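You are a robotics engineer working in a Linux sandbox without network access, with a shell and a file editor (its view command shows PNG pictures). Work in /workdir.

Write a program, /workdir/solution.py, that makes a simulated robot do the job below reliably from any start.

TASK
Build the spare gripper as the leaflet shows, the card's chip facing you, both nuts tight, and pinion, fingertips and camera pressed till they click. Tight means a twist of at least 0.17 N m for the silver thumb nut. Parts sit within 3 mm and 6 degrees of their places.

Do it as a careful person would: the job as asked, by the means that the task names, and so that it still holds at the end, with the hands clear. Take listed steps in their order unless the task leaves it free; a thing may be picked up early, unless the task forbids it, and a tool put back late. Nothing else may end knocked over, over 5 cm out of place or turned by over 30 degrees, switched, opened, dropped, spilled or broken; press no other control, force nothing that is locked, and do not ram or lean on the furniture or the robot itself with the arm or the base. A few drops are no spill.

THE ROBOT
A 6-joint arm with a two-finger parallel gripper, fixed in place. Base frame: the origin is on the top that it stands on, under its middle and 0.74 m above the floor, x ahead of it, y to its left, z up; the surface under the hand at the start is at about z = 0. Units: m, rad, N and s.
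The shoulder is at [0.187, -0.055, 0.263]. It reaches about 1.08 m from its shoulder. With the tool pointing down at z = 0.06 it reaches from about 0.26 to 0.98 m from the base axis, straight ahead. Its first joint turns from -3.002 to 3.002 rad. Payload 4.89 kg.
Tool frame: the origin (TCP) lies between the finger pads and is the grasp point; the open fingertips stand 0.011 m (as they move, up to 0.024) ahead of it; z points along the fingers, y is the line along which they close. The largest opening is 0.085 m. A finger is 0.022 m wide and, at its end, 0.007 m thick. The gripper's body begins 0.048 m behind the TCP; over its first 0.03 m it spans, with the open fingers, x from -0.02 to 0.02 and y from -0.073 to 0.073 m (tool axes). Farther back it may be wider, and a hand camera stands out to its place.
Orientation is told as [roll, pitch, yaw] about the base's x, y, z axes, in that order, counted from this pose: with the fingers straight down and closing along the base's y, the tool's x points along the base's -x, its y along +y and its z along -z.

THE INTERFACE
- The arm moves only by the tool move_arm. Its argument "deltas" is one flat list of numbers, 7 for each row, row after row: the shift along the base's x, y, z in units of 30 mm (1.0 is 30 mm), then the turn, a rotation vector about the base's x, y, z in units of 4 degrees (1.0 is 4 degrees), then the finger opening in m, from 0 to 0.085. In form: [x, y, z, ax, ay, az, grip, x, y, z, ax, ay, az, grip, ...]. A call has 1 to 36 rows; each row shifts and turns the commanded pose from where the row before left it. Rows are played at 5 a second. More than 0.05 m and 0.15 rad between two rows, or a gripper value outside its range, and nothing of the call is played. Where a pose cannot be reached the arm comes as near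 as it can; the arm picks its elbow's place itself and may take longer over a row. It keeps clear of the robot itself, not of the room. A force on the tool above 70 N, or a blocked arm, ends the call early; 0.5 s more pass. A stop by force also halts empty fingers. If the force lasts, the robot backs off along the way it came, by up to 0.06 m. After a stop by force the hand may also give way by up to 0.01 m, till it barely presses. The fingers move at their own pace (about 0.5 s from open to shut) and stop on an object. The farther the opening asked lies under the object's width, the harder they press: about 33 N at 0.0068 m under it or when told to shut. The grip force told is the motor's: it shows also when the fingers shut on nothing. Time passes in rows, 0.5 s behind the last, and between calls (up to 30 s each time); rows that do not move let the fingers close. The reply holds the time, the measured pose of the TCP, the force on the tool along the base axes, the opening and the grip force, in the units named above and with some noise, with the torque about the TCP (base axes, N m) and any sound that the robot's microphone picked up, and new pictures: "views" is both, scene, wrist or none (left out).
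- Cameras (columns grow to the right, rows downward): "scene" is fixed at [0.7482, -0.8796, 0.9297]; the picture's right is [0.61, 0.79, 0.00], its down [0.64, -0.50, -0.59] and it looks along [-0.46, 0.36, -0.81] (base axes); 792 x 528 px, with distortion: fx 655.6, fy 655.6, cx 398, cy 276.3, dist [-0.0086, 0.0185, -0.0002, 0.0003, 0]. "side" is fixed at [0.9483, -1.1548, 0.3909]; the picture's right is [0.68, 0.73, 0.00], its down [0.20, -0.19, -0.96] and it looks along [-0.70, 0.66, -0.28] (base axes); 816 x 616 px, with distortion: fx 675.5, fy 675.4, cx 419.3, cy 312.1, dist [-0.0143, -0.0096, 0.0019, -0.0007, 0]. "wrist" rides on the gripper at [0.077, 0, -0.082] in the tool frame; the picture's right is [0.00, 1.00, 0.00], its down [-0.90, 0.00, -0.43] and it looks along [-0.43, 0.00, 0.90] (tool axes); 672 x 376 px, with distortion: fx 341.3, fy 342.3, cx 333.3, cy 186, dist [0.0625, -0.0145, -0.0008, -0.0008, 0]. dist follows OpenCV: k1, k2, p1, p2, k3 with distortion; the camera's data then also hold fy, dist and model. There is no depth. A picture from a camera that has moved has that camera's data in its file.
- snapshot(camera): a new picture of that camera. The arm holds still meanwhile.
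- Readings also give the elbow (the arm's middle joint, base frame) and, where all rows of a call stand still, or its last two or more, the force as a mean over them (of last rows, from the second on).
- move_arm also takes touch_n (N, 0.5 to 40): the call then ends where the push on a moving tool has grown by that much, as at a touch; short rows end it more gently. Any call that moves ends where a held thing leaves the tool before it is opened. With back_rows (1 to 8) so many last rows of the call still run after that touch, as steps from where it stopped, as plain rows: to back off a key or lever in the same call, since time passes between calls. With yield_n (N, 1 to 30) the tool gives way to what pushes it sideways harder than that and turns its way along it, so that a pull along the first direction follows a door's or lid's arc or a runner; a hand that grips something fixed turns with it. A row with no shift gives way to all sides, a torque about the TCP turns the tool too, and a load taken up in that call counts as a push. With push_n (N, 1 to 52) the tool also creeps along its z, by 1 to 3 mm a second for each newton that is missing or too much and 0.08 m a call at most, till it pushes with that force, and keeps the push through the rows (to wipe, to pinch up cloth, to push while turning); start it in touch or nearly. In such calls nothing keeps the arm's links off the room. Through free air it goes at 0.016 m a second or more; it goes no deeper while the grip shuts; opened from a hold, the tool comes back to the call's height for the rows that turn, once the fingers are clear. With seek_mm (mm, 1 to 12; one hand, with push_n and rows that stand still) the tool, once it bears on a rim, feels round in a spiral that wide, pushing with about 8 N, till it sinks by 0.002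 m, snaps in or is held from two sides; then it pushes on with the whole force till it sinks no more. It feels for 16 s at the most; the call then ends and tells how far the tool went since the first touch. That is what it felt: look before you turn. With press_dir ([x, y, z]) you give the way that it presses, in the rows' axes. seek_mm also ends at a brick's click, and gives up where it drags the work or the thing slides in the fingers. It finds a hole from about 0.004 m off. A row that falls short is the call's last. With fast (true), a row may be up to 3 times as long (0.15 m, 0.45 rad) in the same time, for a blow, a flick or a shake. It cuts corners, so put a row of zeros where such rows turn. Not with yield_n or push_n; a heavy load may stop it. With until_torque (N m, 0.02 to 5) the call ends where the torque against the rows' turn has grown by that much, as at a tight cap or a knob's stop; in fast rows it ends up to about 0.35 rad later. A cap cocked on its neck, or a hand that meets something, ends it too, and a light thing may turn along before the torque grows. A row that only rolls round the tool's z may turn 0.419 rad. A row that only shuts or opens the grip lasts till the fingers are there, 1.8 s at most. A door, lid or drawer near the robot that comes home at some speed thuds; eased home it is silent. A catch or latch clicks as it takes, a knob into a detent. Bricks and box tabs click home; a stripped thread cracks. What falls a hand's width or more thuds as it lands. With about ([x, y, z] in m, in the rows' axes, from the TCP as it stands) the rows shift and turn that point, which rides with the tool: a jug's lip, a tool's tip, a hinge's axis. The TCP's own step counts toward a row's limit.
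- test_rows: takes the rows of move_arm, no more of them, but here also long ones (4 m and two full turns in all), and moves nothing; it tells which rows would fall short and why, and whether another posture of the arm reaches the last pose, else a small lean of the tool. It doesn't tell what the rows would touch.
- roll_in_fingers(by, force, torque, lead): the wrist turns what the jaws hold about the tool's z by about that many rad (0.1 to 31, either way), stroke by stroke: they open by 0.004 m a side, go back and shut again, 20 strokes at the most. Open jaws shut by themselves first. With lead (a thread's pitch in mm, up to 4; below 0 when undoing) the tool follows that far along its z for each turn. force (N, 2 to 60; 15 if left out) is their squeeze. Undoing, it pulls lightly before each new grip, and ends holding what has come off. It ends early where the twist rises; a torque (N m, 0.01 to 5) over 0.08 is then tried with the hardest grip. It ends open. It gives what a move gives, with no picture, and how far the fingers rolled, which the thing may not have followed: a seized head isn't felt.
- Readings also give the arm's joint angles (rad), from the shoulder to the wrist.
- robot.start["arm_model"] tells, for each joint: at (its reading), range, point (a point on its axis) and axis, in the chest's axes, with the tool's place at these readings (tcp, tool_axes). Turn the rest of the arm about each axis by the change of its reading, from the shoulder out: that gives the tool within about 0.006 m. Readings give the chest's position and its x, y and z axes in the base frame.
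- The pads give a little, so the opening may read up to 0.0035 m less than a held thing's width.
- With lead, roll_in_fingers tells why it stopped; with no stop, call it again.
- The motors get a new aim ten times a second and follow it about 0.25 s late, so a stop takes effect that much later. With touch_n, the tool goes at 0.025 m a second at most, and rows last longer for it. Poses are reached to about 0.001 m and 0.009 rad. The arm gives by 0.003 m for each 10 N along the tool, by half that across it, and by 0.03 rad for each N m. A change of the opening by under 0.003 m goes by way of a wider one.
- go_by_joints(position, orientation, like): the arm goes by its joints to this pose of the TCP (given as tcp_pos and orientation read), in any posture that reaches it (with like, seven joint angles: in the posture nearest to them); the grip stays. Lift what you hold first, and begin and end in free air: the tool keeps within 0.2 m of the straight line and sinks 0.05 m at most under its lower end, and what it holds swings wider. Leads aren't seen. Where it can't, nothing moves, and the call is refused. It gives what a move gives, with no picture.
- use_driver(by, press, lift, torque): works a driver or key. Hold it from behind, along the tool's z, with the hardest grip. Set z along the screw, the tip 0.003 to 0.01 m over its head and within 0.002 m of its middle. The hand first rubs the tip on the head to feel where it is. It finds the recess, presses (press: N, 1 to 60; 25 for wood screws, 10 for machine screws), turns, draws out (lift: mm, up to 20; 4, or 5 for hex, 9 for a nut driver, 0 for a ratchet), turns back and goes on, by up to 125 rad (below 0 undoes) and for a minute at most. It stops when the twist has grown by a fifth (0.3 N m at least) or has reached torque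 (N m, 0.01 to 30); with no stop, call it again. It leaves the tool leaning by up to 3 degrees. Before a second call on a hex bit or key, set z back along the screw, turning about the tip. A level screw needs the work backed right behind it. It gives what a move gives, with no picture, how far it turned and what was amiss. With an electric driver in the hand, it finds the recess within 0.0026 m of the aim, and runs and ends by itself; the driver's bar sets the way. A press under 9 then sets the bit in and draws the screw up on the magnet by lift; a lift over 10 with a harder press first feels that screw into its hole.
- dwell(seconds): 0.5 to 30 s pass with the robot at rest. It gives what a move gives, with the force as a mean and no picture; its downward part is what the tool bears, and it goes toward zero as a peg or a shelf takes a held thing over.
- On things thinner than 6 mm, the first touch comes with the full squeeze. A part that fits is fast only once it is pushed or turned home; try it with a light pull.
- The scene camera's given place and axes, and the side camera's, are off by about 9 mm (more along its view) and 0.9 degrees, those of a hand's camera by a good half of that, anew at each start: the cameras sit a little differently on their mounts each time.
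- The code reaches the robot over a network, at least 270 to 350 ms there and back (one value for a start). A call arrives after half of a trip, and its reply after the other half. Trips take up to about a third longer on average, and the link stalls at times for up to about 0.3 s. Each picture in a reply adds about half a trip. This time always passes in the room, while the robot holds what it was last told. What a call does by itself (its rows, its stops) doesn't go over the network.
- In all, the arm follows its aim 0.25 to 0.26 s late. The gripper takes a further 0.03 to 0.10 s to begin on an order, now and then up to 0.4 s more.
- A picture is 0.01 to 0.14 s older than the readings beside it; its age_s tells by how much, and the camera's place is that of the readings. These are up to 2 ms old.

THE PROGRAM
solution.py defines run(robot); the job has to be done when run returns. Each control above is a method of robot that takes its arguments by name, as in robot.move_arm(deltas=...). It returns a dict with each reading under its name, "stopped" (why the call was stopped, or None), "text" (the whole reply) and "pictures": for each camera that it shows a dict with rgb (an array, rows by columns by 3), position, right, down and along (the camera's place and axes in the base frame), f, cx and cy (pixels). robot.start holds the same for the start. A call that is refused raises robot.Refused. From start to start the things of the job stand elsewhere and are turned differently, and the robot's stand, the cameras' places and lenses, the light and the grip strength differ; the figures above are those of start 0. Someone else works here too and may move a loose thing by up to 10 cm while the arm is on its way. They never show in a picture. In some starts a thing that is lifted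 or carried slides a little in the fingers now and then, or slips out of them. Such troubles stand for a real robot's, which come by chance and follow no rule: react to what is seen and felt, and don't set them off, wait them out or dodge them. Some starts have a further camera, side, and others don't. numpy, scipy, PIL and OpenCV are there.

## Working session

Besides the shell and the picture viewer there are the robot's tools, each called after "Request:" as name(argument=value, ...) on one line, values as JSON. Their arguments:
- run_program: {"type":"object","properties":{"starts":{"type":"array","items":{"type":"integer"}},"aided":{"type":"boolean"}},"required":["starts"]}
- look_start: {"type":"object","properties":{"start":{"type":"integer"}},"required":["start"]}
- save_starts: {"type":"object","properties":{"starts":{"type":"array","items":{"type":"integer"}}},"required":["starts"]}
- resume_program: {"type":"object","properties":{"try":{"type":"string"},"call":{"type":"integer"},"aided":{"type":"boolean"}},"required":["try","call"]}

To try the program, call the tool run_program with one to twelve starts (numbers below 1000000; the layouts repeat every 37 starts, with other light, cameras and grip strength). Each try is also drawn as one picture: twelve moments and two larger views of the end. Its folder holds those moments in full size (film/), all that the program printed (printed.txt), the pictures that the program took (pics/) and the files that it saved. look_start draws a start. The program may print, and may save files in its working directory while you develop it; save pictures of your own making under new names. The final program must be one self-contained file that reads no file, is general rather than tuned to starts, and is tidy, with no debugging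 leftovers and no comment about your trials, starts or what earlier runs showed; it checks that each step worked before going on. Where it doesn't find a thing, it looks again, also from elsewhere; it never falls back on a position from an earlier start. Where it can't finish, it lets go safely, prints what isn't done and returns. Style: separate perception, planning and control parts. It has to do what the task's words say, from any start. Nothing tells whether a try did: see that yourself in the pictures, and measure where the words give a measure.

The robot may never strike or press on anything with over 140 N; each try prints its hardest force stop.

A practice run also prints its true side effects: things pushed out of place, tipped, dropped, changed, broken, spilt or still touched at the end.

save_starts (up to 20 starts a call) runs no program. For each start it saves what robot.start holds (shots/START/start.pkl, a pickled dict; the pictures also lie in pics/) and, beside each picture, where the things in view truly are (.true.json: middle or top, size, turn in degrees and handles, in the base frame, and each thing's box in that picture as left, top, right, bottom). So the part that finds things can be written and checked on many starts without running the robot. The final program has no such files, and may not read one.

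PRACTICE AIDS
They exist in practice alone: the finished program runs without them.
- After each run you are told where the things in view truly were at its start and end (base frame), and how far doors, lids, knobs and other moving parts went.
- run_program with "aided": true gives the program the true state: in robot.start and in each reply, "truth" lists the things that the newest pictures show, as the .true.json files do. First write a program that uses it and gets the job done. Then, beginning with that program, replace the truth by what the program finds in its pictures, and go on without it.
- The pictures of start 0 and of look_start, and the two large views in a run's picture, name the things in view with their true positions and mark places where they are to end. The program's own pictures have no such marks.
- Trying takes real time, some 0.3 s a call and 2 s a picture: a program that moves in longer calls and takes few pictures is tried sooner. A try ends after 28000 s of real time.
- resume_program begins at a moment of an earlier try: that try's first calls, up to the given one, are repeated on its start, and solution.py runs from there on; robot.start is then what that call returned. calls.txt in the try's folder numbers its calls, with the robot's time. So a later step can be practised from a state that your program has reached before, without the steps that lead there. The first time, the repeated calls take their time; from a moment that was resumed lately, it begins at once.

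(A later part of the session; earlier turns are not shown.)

View /workdir/runs/003_start4/pics/000_scene.png

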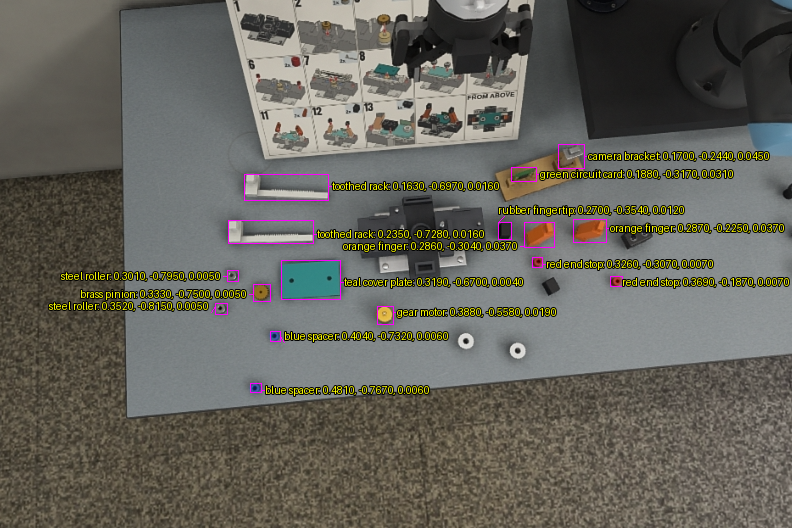

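```bash
cd /workdir; mkdir -p dev; cat > dev/base.py <<'E'
import numpy as np, cv2, pickle, time
from scipy.spatial.transform import Rotation as Rot

R0 = np.diag([-1.0, 1.0, -1.0])
def rz(a): return Rot.from_rotvec([0,0,a]).as_matrix()
def ry(a): return Rot.from_rotvec([0,a,0]).as_matrix()
def rx(a): return Rot.from_rotvec([a,0,0]).as_matrix()
def tool_R(o): return Rot.from_euler('xyz', o).as_matrix() @ R0
def down(yaw, pitch=0.0): return rz(yaw) @ ry(pitch) @ R0

class Arm:
    def __init__(s, robot):
        s.robot=robot; s.r=robot.start
        s.p=np.array(s.r['tcp_pos']); s.R=tool_R(s.r['orientation']); s.grip=0.085
        s.log=[]
    def pose(s): return np.array(s.r['tcp_pos']), tool_R(s.r['orientation'])
    def go(s,p,R=None,grip=None,step=0.04,still=0,**kw):
        p=np.array(p,float); R=s.R if R is None else R
        g=s.grip if grip is None else grip
        dp=p-s.p; w=Rot.from_matrix(R@s.R.T).as_rotvec()
        n=max(1,int(np.ceil(max(np.linalg.norm(dp)/step,np.linalg.norm(w)/0.14))))
        rows=[list(dp/n/0.03)+list(np.degrees(w/n)/4)+[g]]*n+[[0]*6+[g]]*still
        while rows:
            s.r=s.robot.move_arm(deltas=[float(x) for r in rows[:36] for x in r],**kw); rows=rows[36:]
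            if s.r['stopped']: print('stopped',s.r['stopped']); break
        s.grip=g
        if s.r['stopped']: s.p,s.R=s.pose()
        else: s.p,s.R=p,R
        return s.r
    def snap(s,tag='',cam='wrist'):
        r=s.robot.snapshot(camera=cam)
        d={k:v for k,v in r.items()}
        d['tag']=tag; s.log.append(d)
        return r
    def save(s,name='log.pkl'):
        pickle.dump(s.log,open(name,'wb'))
    def look_at(s,target,R,dist,**kw):
        c=np.array([0.077,0,-0.082]); a=np.array([-0.43,0,0.903])
        p=np.array(target)-R@(c+a*dist)
        return s.go(p,R,**kw)
E
cat > dev/geo.py <<'E'
import numpy as np, cv2
def K_of(c): return np.array([[c['f'],0,c['cx']],[0,c.get('fy',c['f']),c['cy']],[0,0,1.]])
def Rc_of(c): return np.array([c['right'],c['down'],c['along']],float)
def ray(c,uv):
    n=cv2.undistortPoints(np.array(uv,float).reshape(-1,1,2),K_of(c),np.array(c['dist'],float)).reshape(-1,2)
    return np.c_[n,np.ones(len(n))]@Rc_of(c)
def on_plane(c,uv,z=0):
    d=ray(c,uv); p=np.array(c['position']); return p+d*((z-p[2])/d[:,2])[:,None]
def tri(cs,uvs):
    A=np.zeros((3,3));b=np.zeros(3)
    for c,uv in zip(cs,uvs):
        d=ray(c,[uv])[0]; d/=np.linalg.norm(d); M=np.eye(3)-np.outer(d,d); A+=M; b+=M@np.array(c['position'])
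    return np.linalg.solve(A,b)
E
python3 -c "
import sys; sys.path.insert(0,'dev')
from geo import *; import pickle
s=pickle.load(open('shots/0/start.pkl','rb'))['pictures']
a,b=s['scene'],s['side']
print(on_plane(a,[[224,297],[400,174],[402,283]]))
print(tri([a,b],[[124,134],[156,213]]),tri([a,b],[[341,19],[356,189]]),tri([a,b],[[224,297],[232,401]]),tri([a,b],[[400,174],[417,330]]))
"

```

```text
[[ 6.57119510e-02 -7.26029821e-01  1.11022302e-16]
 [ 1.96322398e-02 -3.06491209e-01  1.11022302e-16]
 [ 2.30301881e-01 -4.66942952e-01  0.00000000e+00]]
[-0.1042964  -0.73680668  0.25205439] [-0.14525047 -0.30783369  0.25598899] [ 0.05576222 -0.71735582 -0.02016961] [ 0.0202167  -0.29885869 -0.00582695]
```

```bash
cd /workdir; cat > dev/ex1.py <<'E'
def run(robot):
    a=Arm(robot)
    BL=np.array([0.064,-0.724,0.0]);BR=np.array([0.019,-0.305,0.0]);TL=np.array([-0.104,-0.737,0.252])
    u=(BR-BL); v=TL-BL; v-=u*(u@v)/(u@u)
    n=np.cross(u,v); n/=np.linalg.norm(n)
    yaw=np.arctan2(n[1],n[0])-np.pi
    print(n,yaw)
    a.go([0.2,-0.5,0.35])
    a.go([0.2,-0.5,0.35],down(-1.5))
    a.go([0.2,-0.5,0.35],down(yaw))
    R=down(yaw,-np.radians(30))
    a.go([0.2,-0.5,0.30],R)
    a.look_at(BL+u*0.5+v*0.5,R,0.33,still=2); a.snap('all')
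    for j,fv in enumerate([0.72,0.45,0.18]):
        for fu in ([0.13,0.31,0.5,0.69,0.87] if j%2==0 else [0.87,0.69,0.5,0.31,0.13]):
            a.look_at(BL+u*fu+v*fv,R,0.15,still=2); a.snap('leaf')
    a.go([0.2,-0.5,0.25],R)
    H=np.array([0.28,-0.49,0.04])
    for y in [-np.pi,-2.36,-1.57,-0.78,0,0.78]:
        a.look_at(H,down(y),0.2,still=2); a.snap('house')
    a.look_at(H,down(0,np.radians(25.4)),0.2,still=2); a.snap('house')
    a.save()
E
cat dev/base.py dev/ex1.py > solution.py
```

```text
(no output)
```

Request:
run_program(starts=[0], aided=true)

```text
start 0: the program ran to its end; ended at 68 s after 51 calls; force stops 0; side effects: none; picture: runs/004_start0/film.png
truly, at the start (base frame, m): gear motor middle [0.4, -0.624, 0.019], turned 101.0 degrees; teal cover plate middle [0.326, -0.708, 0.004], turned 76.0 degrees; blue spacer middle [0.398, -0.806, 0.006], turned 69.0 degrees; steel roller middle [0.398, -0.729, 0.005], turned 72.0 degrees; red end stop middle [0.342, -0.256, 0.007], turned 122.0 degrees; toothed rack middle [0.244, -0.773, 0.016], turned 92.0 degrees; orange finger middle [0.234, -0.367, 0.037], turned 110.0 degrees; blue spacer middle [0.327, -0.914, 0.006], turned 125.0 degrees; steel roller middle [0.213, -0.923, 0.005], turned 83.0 degrees; red end stop middle [0.468, -0.097, 0.007], turned 65.0 degrees; toothed rack middle [0.184, -0.716, 0.016], turned 92.0 degrees; orange finger middle [0.221, -0.27, 0.037], turned 55.0 degrees; green circuit card middle [0.162, -0.387, 0.031], turned 94.0 degrees; camera bracket middle [0.156, -0.312, 0.045], turned 94.0 degrees; brass pinion middle [0.457, -0.709, 0.005], turned 104.0 degrees; rubber fingertip middle [0.405, -0.306, 0.012], turned 91.0 degrees
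truly, at the end (base frame, m): gear motor middle [0.4, -0.624, 0.019], turned 101.0 degrees; teal cover plate middle [0.326, -0.708, 0.004], turned 76.0 degrees; blue spacer middle [0.398, -0.806, 0.006], turned 69.0 degrees; steel roller middle [0.398, -0.729, 0.005], turned 72.0 degrees; red end stop middle [0.342, -0.256, 0.007], turned 122.0 degrees; toothed rack middle [0.244, -0.773, 0.016], turned 92.0 degrees; orange finger middle [0.234, -0.367, 0.037], turned 110.0 degrees; blue spacer middle [0.327, -0.914, 0.006], turned 125.0 degrees; steel roller middle [0.213, -0.923, 0.005], turned 83.0 degrees; red end stop middle [0.468, -0.097, 0.007], turned 65.0 degrees; toothed rack middle [0.184, -0.716, 0.016], turned 92.0 degrees; orange finger middle [0.221, -0.27, 0.037], turned 55.0 degrees; green circuit card middle [0.162, -0.387, 0.031], turned 94.0 degrees; camera bracket middle [0.156, -0.312, 0.045], turned 94.0 degrees; brass pinion middle [0.457, -0.709, 0.005], turned 104.0 degrees; rubber fingertip middle [0.405, -0.306, 0.012], turned 91.0 degrees
[0.82664482 0.08878047 0.55567649] -3.0346041790584555
```

```bash
cd /workdir; ls runs/004_start0 runs/004_start0/pics | head -80; head -c 1500 runs/004_start0/calls.txt; python3 -c "
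import pickle,cv2,numpy as np
L=pickle.load(open('runs/004_start0/log.pkl','rb'))
print(L[0].keys()); print(L[0]['text']); print(L[-1].get('truth'))
ims=[cv2.rotate(d['pictures']['wrist']['rgb'][:,:,::-1],cv2.ROTATE_180) for d in L]
cv2.imwrite('tmp/a.png',cv2.resize(ims[0],None,fx=2.5,fy=2.5,interpolation=cv2.INTER_CUBIC))
"
```

```text
runs/004_start0:
calls.txt
film
film.png
log.pkl
pics
printed.txt
solution.py

runs/004_start0/pics:
000_scene.json
000_scene.png
000_side.json
000_side.png
000_wrist.json
000_wrist.png
007_wrist.json
007_wrist.png
010_wrist.json
010_wrist.png
012_wrist.json
012_wrist.png
014_wrist.json
014_wrist.png
017_wrist.json
017_wrist.png
019_wrist.json
019_wrist.png
021_wrist.json
021_wrist.png
024_wrist.json
024_wrist.png
026_wrist.json
026_wrist.png
028_wrist.json
028_wrist.png
031_wrist.json
031_wrist.png
033_wrist.json
033_wrist.png
036_wrist.json
036_wrist.png
038_wrist.json
038_wrist.png
040_wrist.json
040_wrist.png
043_wrist.json
043_wrist.png
046_wrist.json
046_wrist.png
049_wrist.json
049_wrist.png
051_wrist.json
051_wrist.png
054_wrist.json
054_wrist.png
056_wrist.json
056_wrist.png
059_wrist.json
059_wrist.png
061_wrist.json
061_wrist.png
1 1.9 s move_arm
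2 5.0 s move_arm
3 8.0 s move_arm
4 9.6 s move_arm
5 11.4 s move_arm
6 11.7 s snapshot
7 14.5 s move_arm
8 14.8 s snapshot
9 16.6 s move_arm
10 17.0 s snapshot
11 19.0 s move_arm
12 19.4 s snapshot
13 21.4 s move_arm
14 21.7 s snapshot
15 22.9 s move_arm
16 23.2 s snapshot
17 25.1 s move_arm
18 25.5 s snapshot
19 27.3 s move_arm
20 27.6 s snapshot
21 29.5 s move_arm
22 29.9 s snapshot
23 32.0 s move_arm
24 32.5 s snapshot
25 34.3 s move_arm
26 34.6 s snapshot
27 36.6 s move_arm
28 37.0 s snapshot
29 38.8 s move_arm
30 39.0 s snapshot
31 41.0 s move_arm
32 41.3 s snapshot
33 43.3 s move_arm
34 43.6 s snapshot
35 45.4 s move_arm
36 45.8 s snapshot
37 48.2 s move_arm
38 50.2 s move_arm
39 50.5 s snapshot
40 53.1 s move_arm
41 53.5 s snapshot
42 56.0 s move_arm
43 56.3 s snapshot
44 58.9 s move_arm
45 59.2 s snapshot
46 61.9 s move_arm
47 62.2 s snapshot
48 64.7 s move_arm
49 65.1 s snapshot
50 67.8 s move_arm
51 68.1 s snapshot
dict_keys(['stopped', 'text', 'taken', 'truth', 'pictures', 'tag'])
taken
[{'name': 'gear motor', 'centre': [0.4, -0.624, 0.019], 'size': [0.025, 0.025, 0.037], 'yaw': 101.0, 'tilt': 0, 'foot_top_z': [0.0, 0.037]}, {'name': 'teal cover plate', 'centre': [0.326, -0.708, 0.004], 'size': [0.092, 0.056, 0.008], 'yaw': 76.0, 'tilt': 0, 'foot_top_z': [0.0, 0.008]}, {'name': 'blue spacer', 'centre': [0.398, -0.806, 0.006], 'size': [0.014, 0.014, 0.012], 'yaw': 69.0, 'tilt': 0, 'foot_top_z': [0.0, 0.012]}, {'name': 'steel roller', 'centre': [0.398, -0.729, 0.005], 'size': [0.016, 0.016, 0.009], 'yaw': 72.0, 'tilt': 0, 'foot_top_z': [0.0, 0.009]}, {'name': 'red end stop', 'centre': [0.342, -0.256, 0.007], 'size': [0.014, 0.014, 0.014], 'yaw': 122.0, 'tilt': 0, 'foot_top_z': [0.0, 0.014]}, {'name': 'toothed rack', 'centre': [0.244, -0.773, 0.016], 'size': [0.134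, 0.035, 0.031], 'yaw': 92.0, 'tilt': 0, 'foot_top_z': [0.0, 0.031]}, {'name': 'orange finger', 'centre': [0.234, -0.367, 0.037], 'size': [0.03, 0.02, 0.073], 'yaw': 110.0, 'tilt': 0, 'foot_top_z': [0.0, 0.073]}, {'name': 'blue spacer', 'centre': [0.327, -0.914, 0.006], 'size': [0.014, 0.014, 0.012], 'yaw': 125.0, 'tilt': 0, 'foot_top_z': [0.0, 0.012]}, {'name': 'steel roller', 'centre': [0.213, -0.923, 0.005], 'size': [0.016, 0.016, 0.009], 'yaw': 83.0, 'tilt': 0, 'foot_top_z': [0.0, 0.009]}, {'name': 'red end stop', 'centre': [0.468, -0.097, 0.007], 'size': [0.014, 0.014, 0.014], 'yaw': 65.0, 'tilt': 0, 'foot_top_z': [0.0, 0.014]}, {'name': 'toothed rack', 'centre': [0.184, -0.716, 0.016], 'size': [0.134, 0.035, 0.031], 'yaw': 92.0, 'tilt': 0, 'foot_top_z': [0.0, 0.031]}, {'name': 'orange finger', 'centre': [0.221, -0.27, 0.037], 'size': [0.03, 0.02, 0.073], 'yaw': 55.0, 'tilt': 0, 'foot_top_z': [0.0, 0.073]}, {'name': 'green circuit card', 'centre': [0.162, -0.387, 0.031], 'size': [0.036, 0.003, 0.046], 'yaw': 94.0, 'tilt': 1, 'foot_top_z': [0.008, 0.054]}, {'name': 'camera bracket', 'centre': [0.156, -0.312, 0.045], 'size': [0.028, 0.018, 0.073], 'yaw': 94.0, 'tilt': 0, 'foot_top_z': [0.008, 0.081]}, {'name': 'brass pinion', 'centre': [0.457, -0.709, 0.005], 'size': [0.024, 0.024, 0.009], 'yaw': 104.0, 'tilt': 0, 'foot_top_z': [0.0, 0.009]}, {'name': 'rubber fingertip', 'centre': [0.405, -0.306, 0.012], 'size': [0.016, 0.022, 0.024], 'yaw': 91.0, 'tilt': 0, 'foot_top_z': [0.0, 0.024]}]
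```

View /workdir/tmp/a.png

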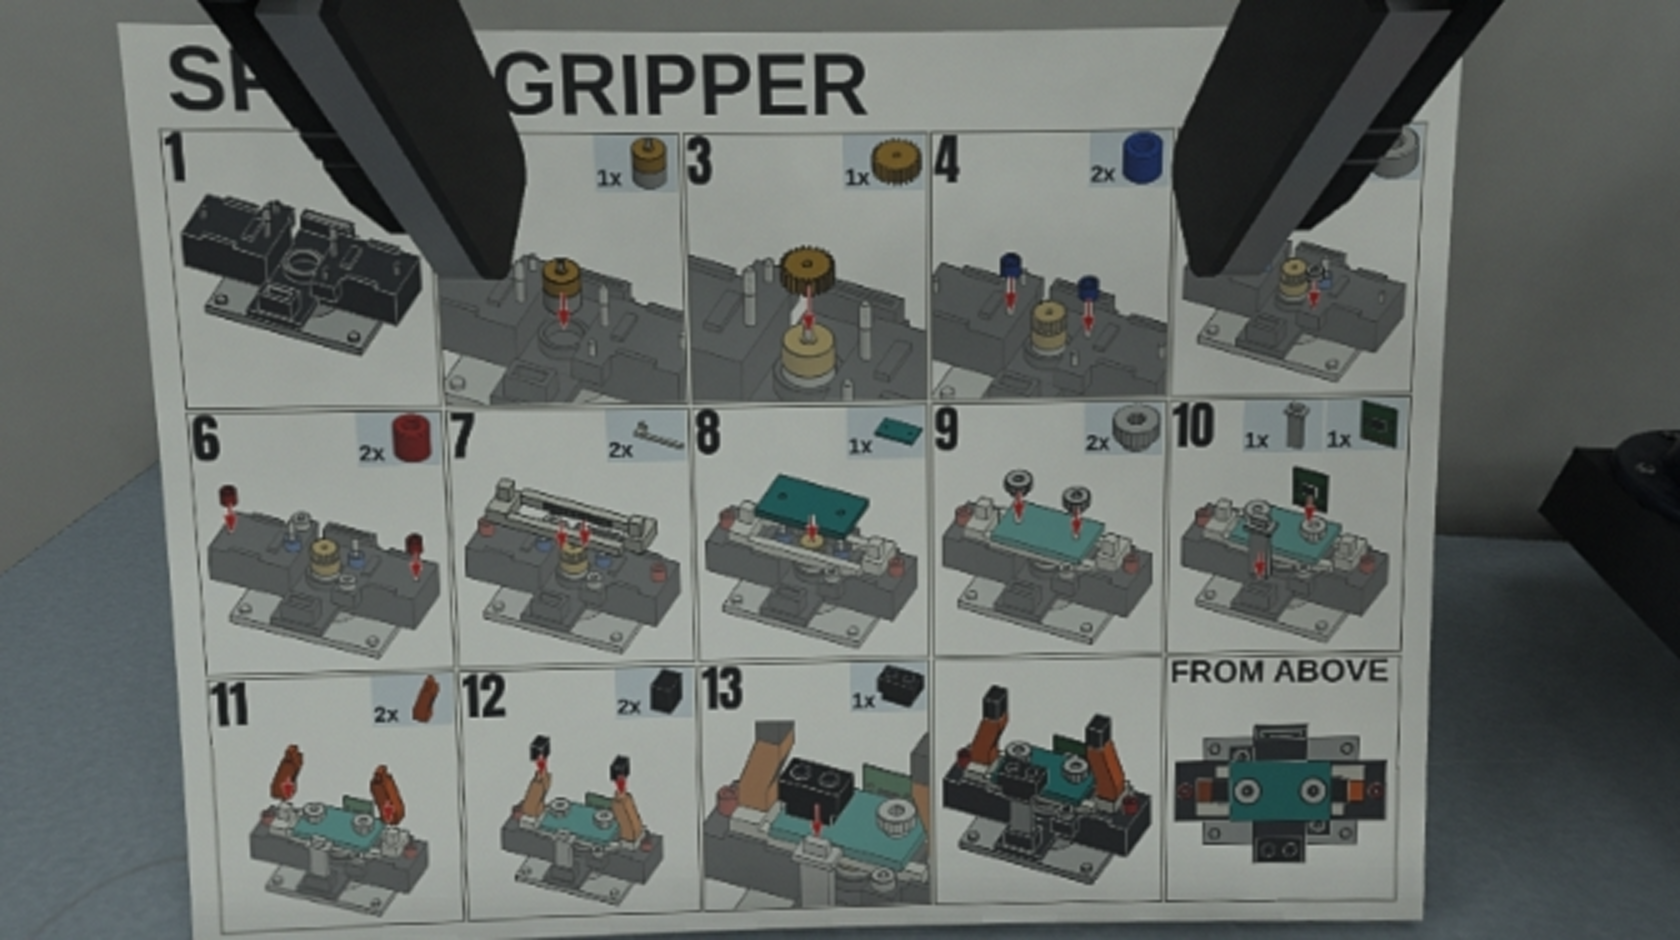

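```bash
cd /workdir; python3 -c "
import pickle,cv2,numpy as np
L=pickle.load(open('runs/004_start0/log.pkl','rb'))
ims=[cv2.rotate(d['pictures']['wrist']['rgb'][:,:,::-1],cv2.ROTATE_180) for d in L]
c=[cv2.resize(cv2.convertScaleAbs(i[60:320,215:465],alpha=1.5),None,fx=2.6,fy=2.6,interpolation=cv2.INTER_CUBIC) for i in ims[1:16]]
c=c[:5]+c[5:10][::-1]+c[10:]
cv2.imwrite('tmp/a.png',np.vstack([np.hstack(c[0:3]),np.hstack(c[3:6])]))
cv2.imwrite('tmp/b.png',np.vstack([np.hstack(c[6:9]),np.hstack(c[9:12])]))
cv2.imwrite('tmp/c.png',np.hstack(c[12:15]))
"
```

```text
(no output)
```

View /workdir/tmp/a.png

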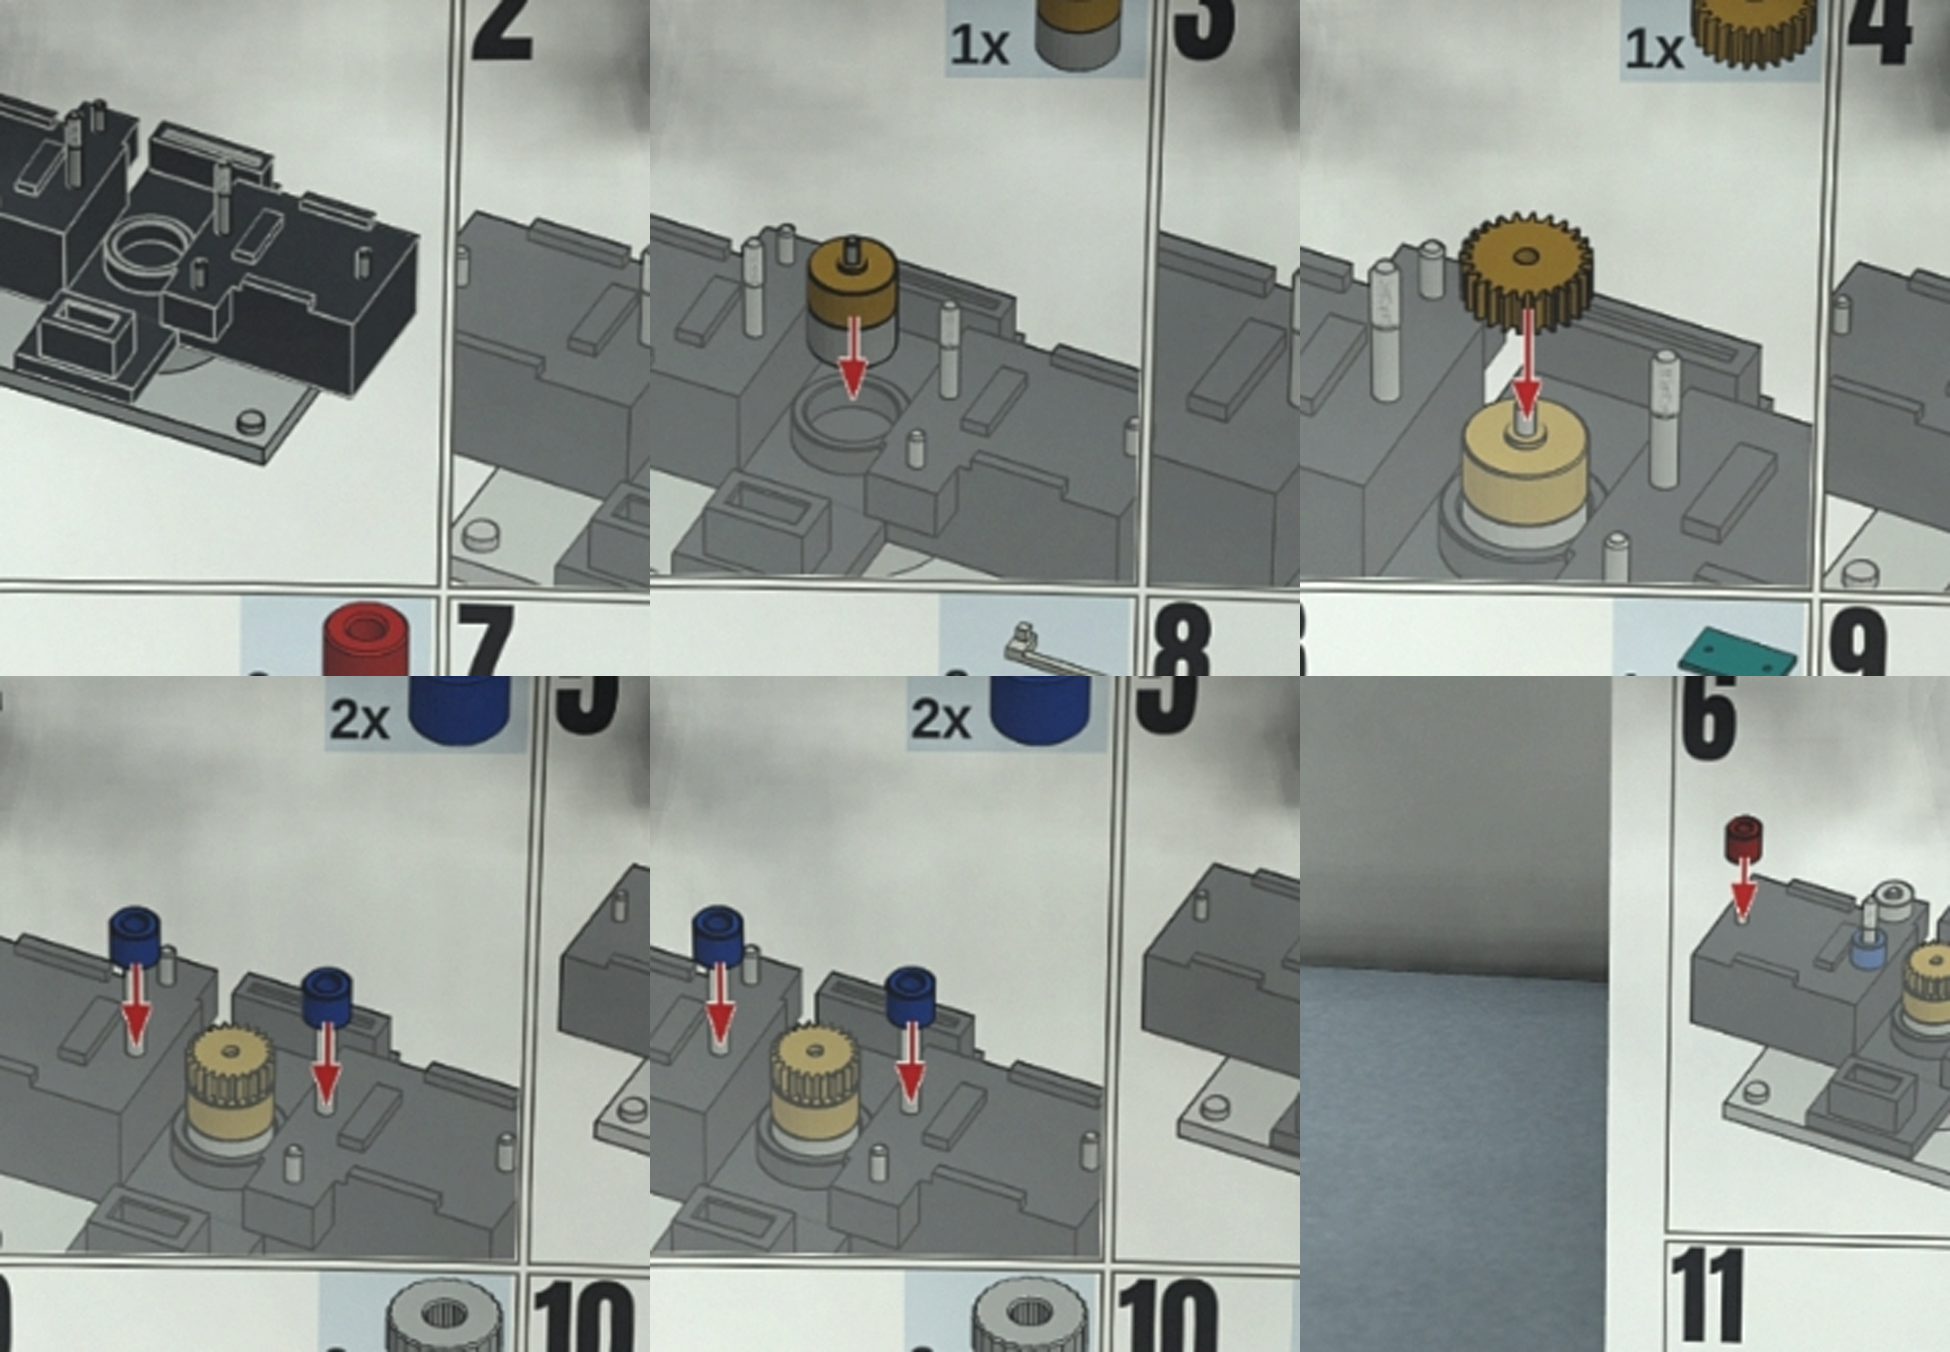

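View /workdir/tmp/b.png

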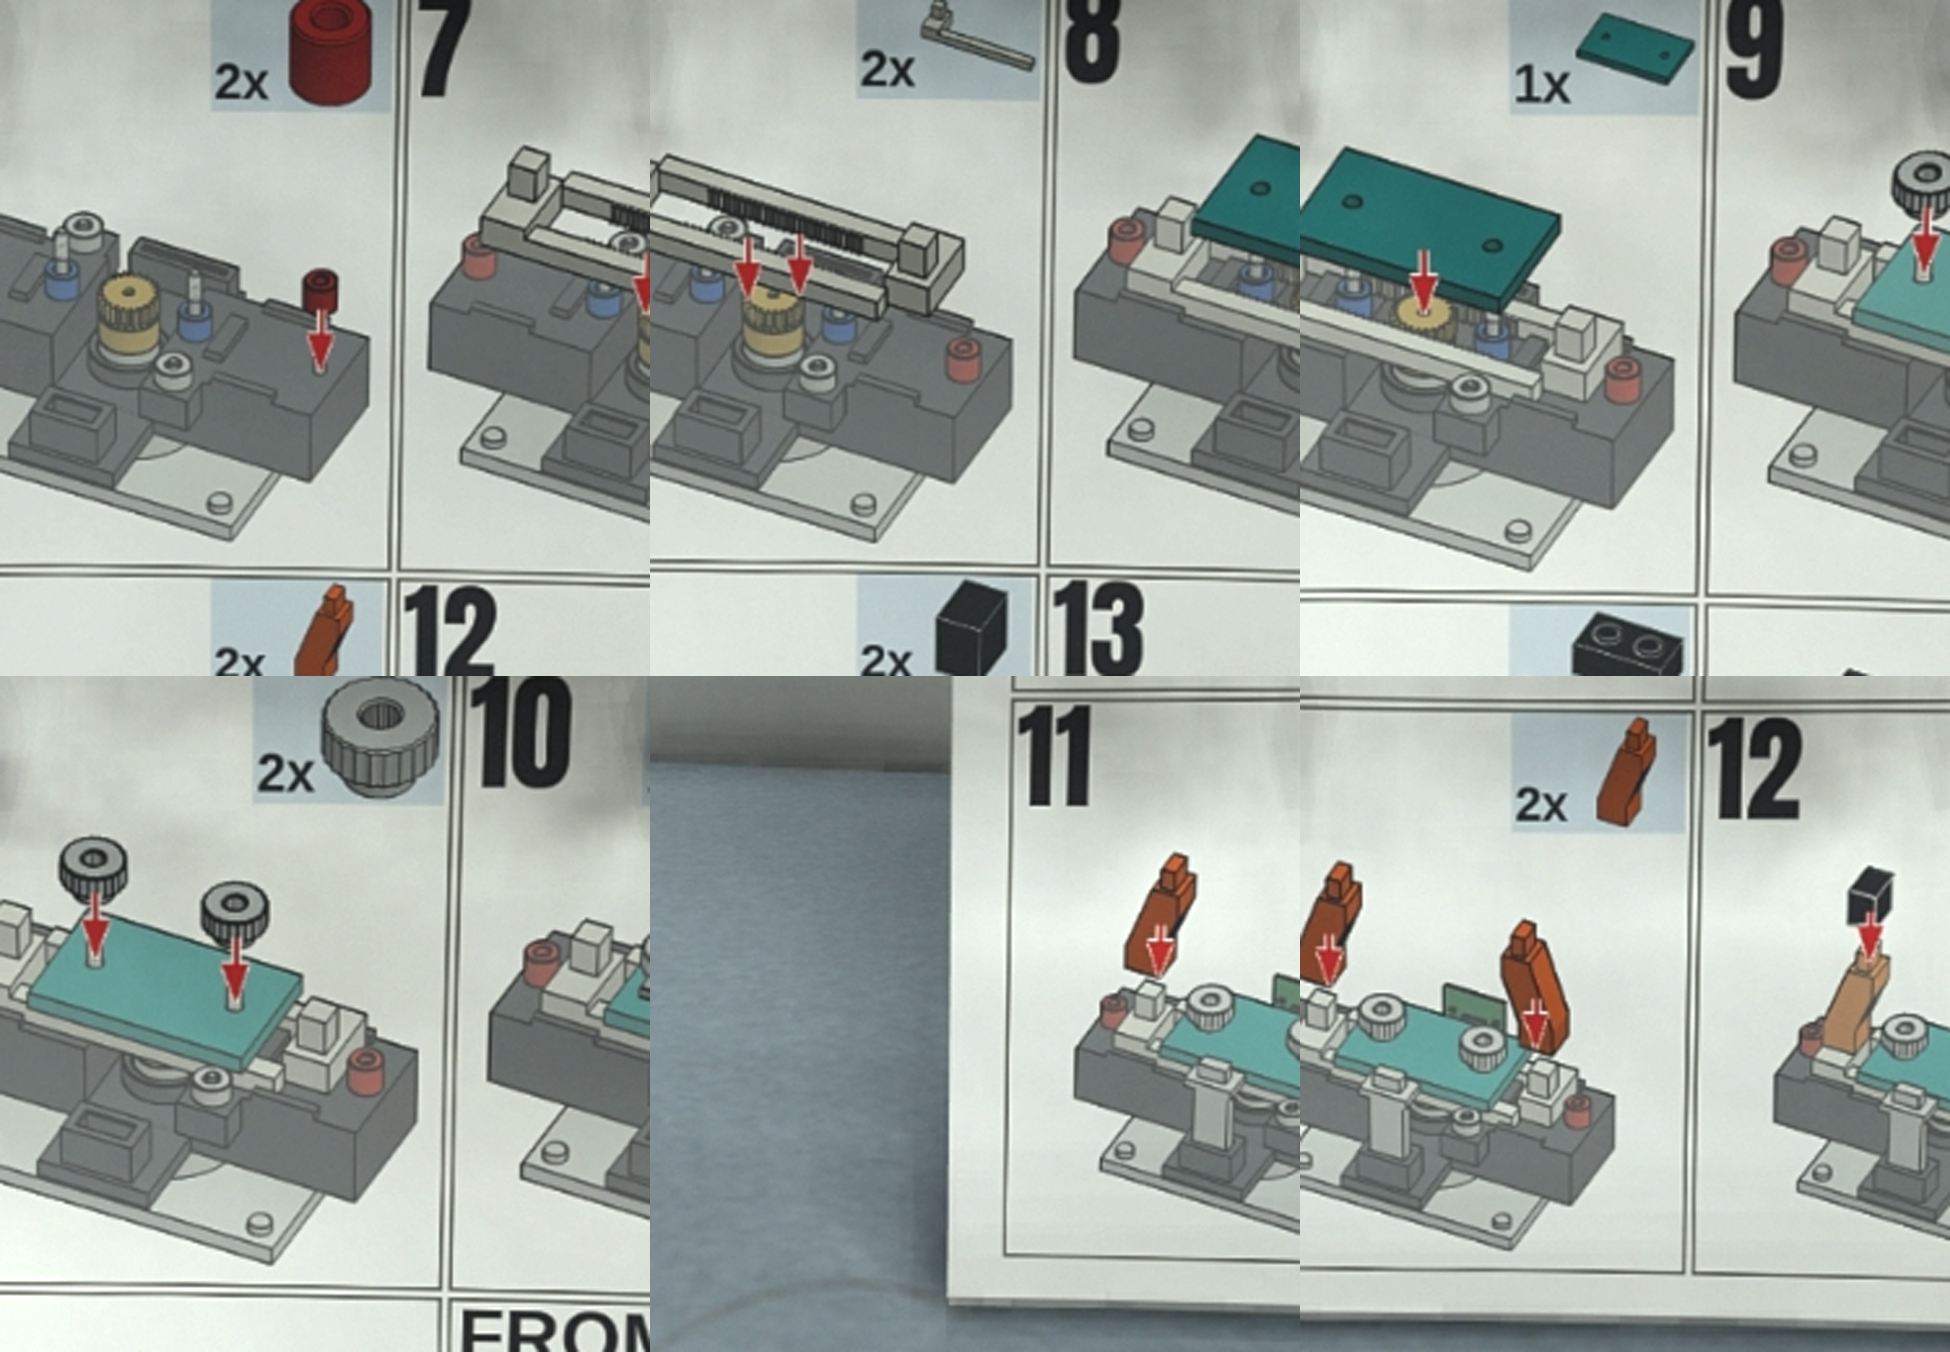

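View /workdir/tmp/c.png

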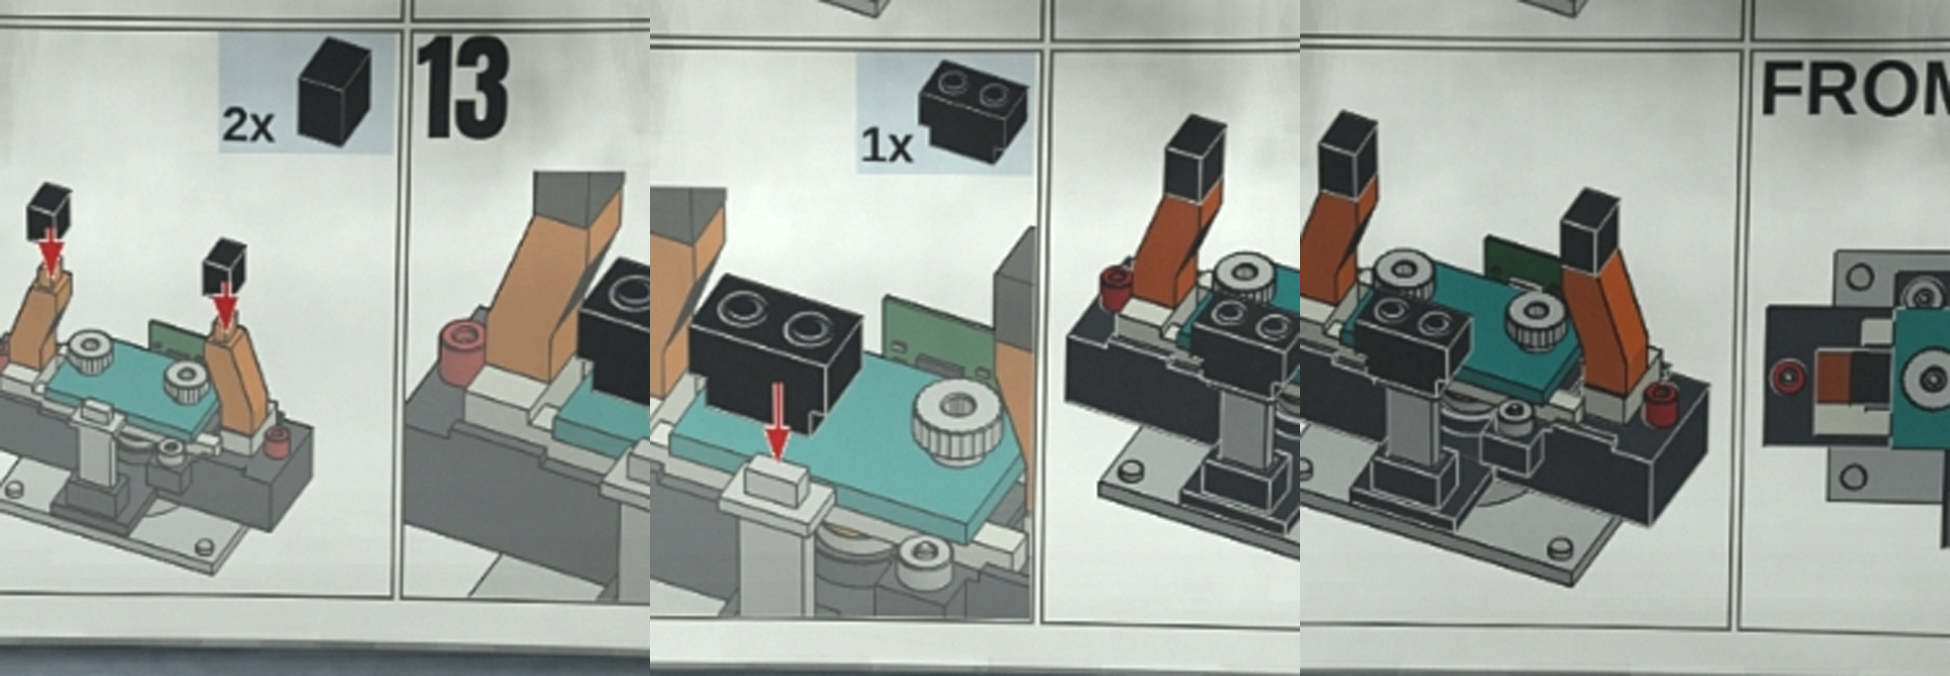

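```bash
cd /workdir; python3 -c "
import pickle,cv2,numpy as np
L=pickle.load(open('runs/004_start0/log.pkl','rb'))
ims=[cv2.rotate(d['pictures']['wrist']['rgb'][:,:,::-1],cv2.ROTATE_180) for d in L]
cv2.imwrite('tmp/a.png',cv2.resize(cv2.convertScaleAbs(ims[15][110:310,400:640],alpha=1.5),None,fx=5,fy=5,interpolation=cv2.INTER_CUBIC))
c=[cv2.convertScaleAbs(d['pictures']['wrist']['rgb'][:,:,::-1],alpha=1.5) for d in L[16:]]
cv2.imwrite('tmp/b.png',cv2.resize(np.vstack([np.hstack([c[0],c[1]]),np.hstack([c[2],c[4]]),np.hstack([c[5],c[6]])]),None,fx=1.4,fy=1.4,interpolation=cv2.INTER_CUBIC))
"
```

```text
(no output)
```

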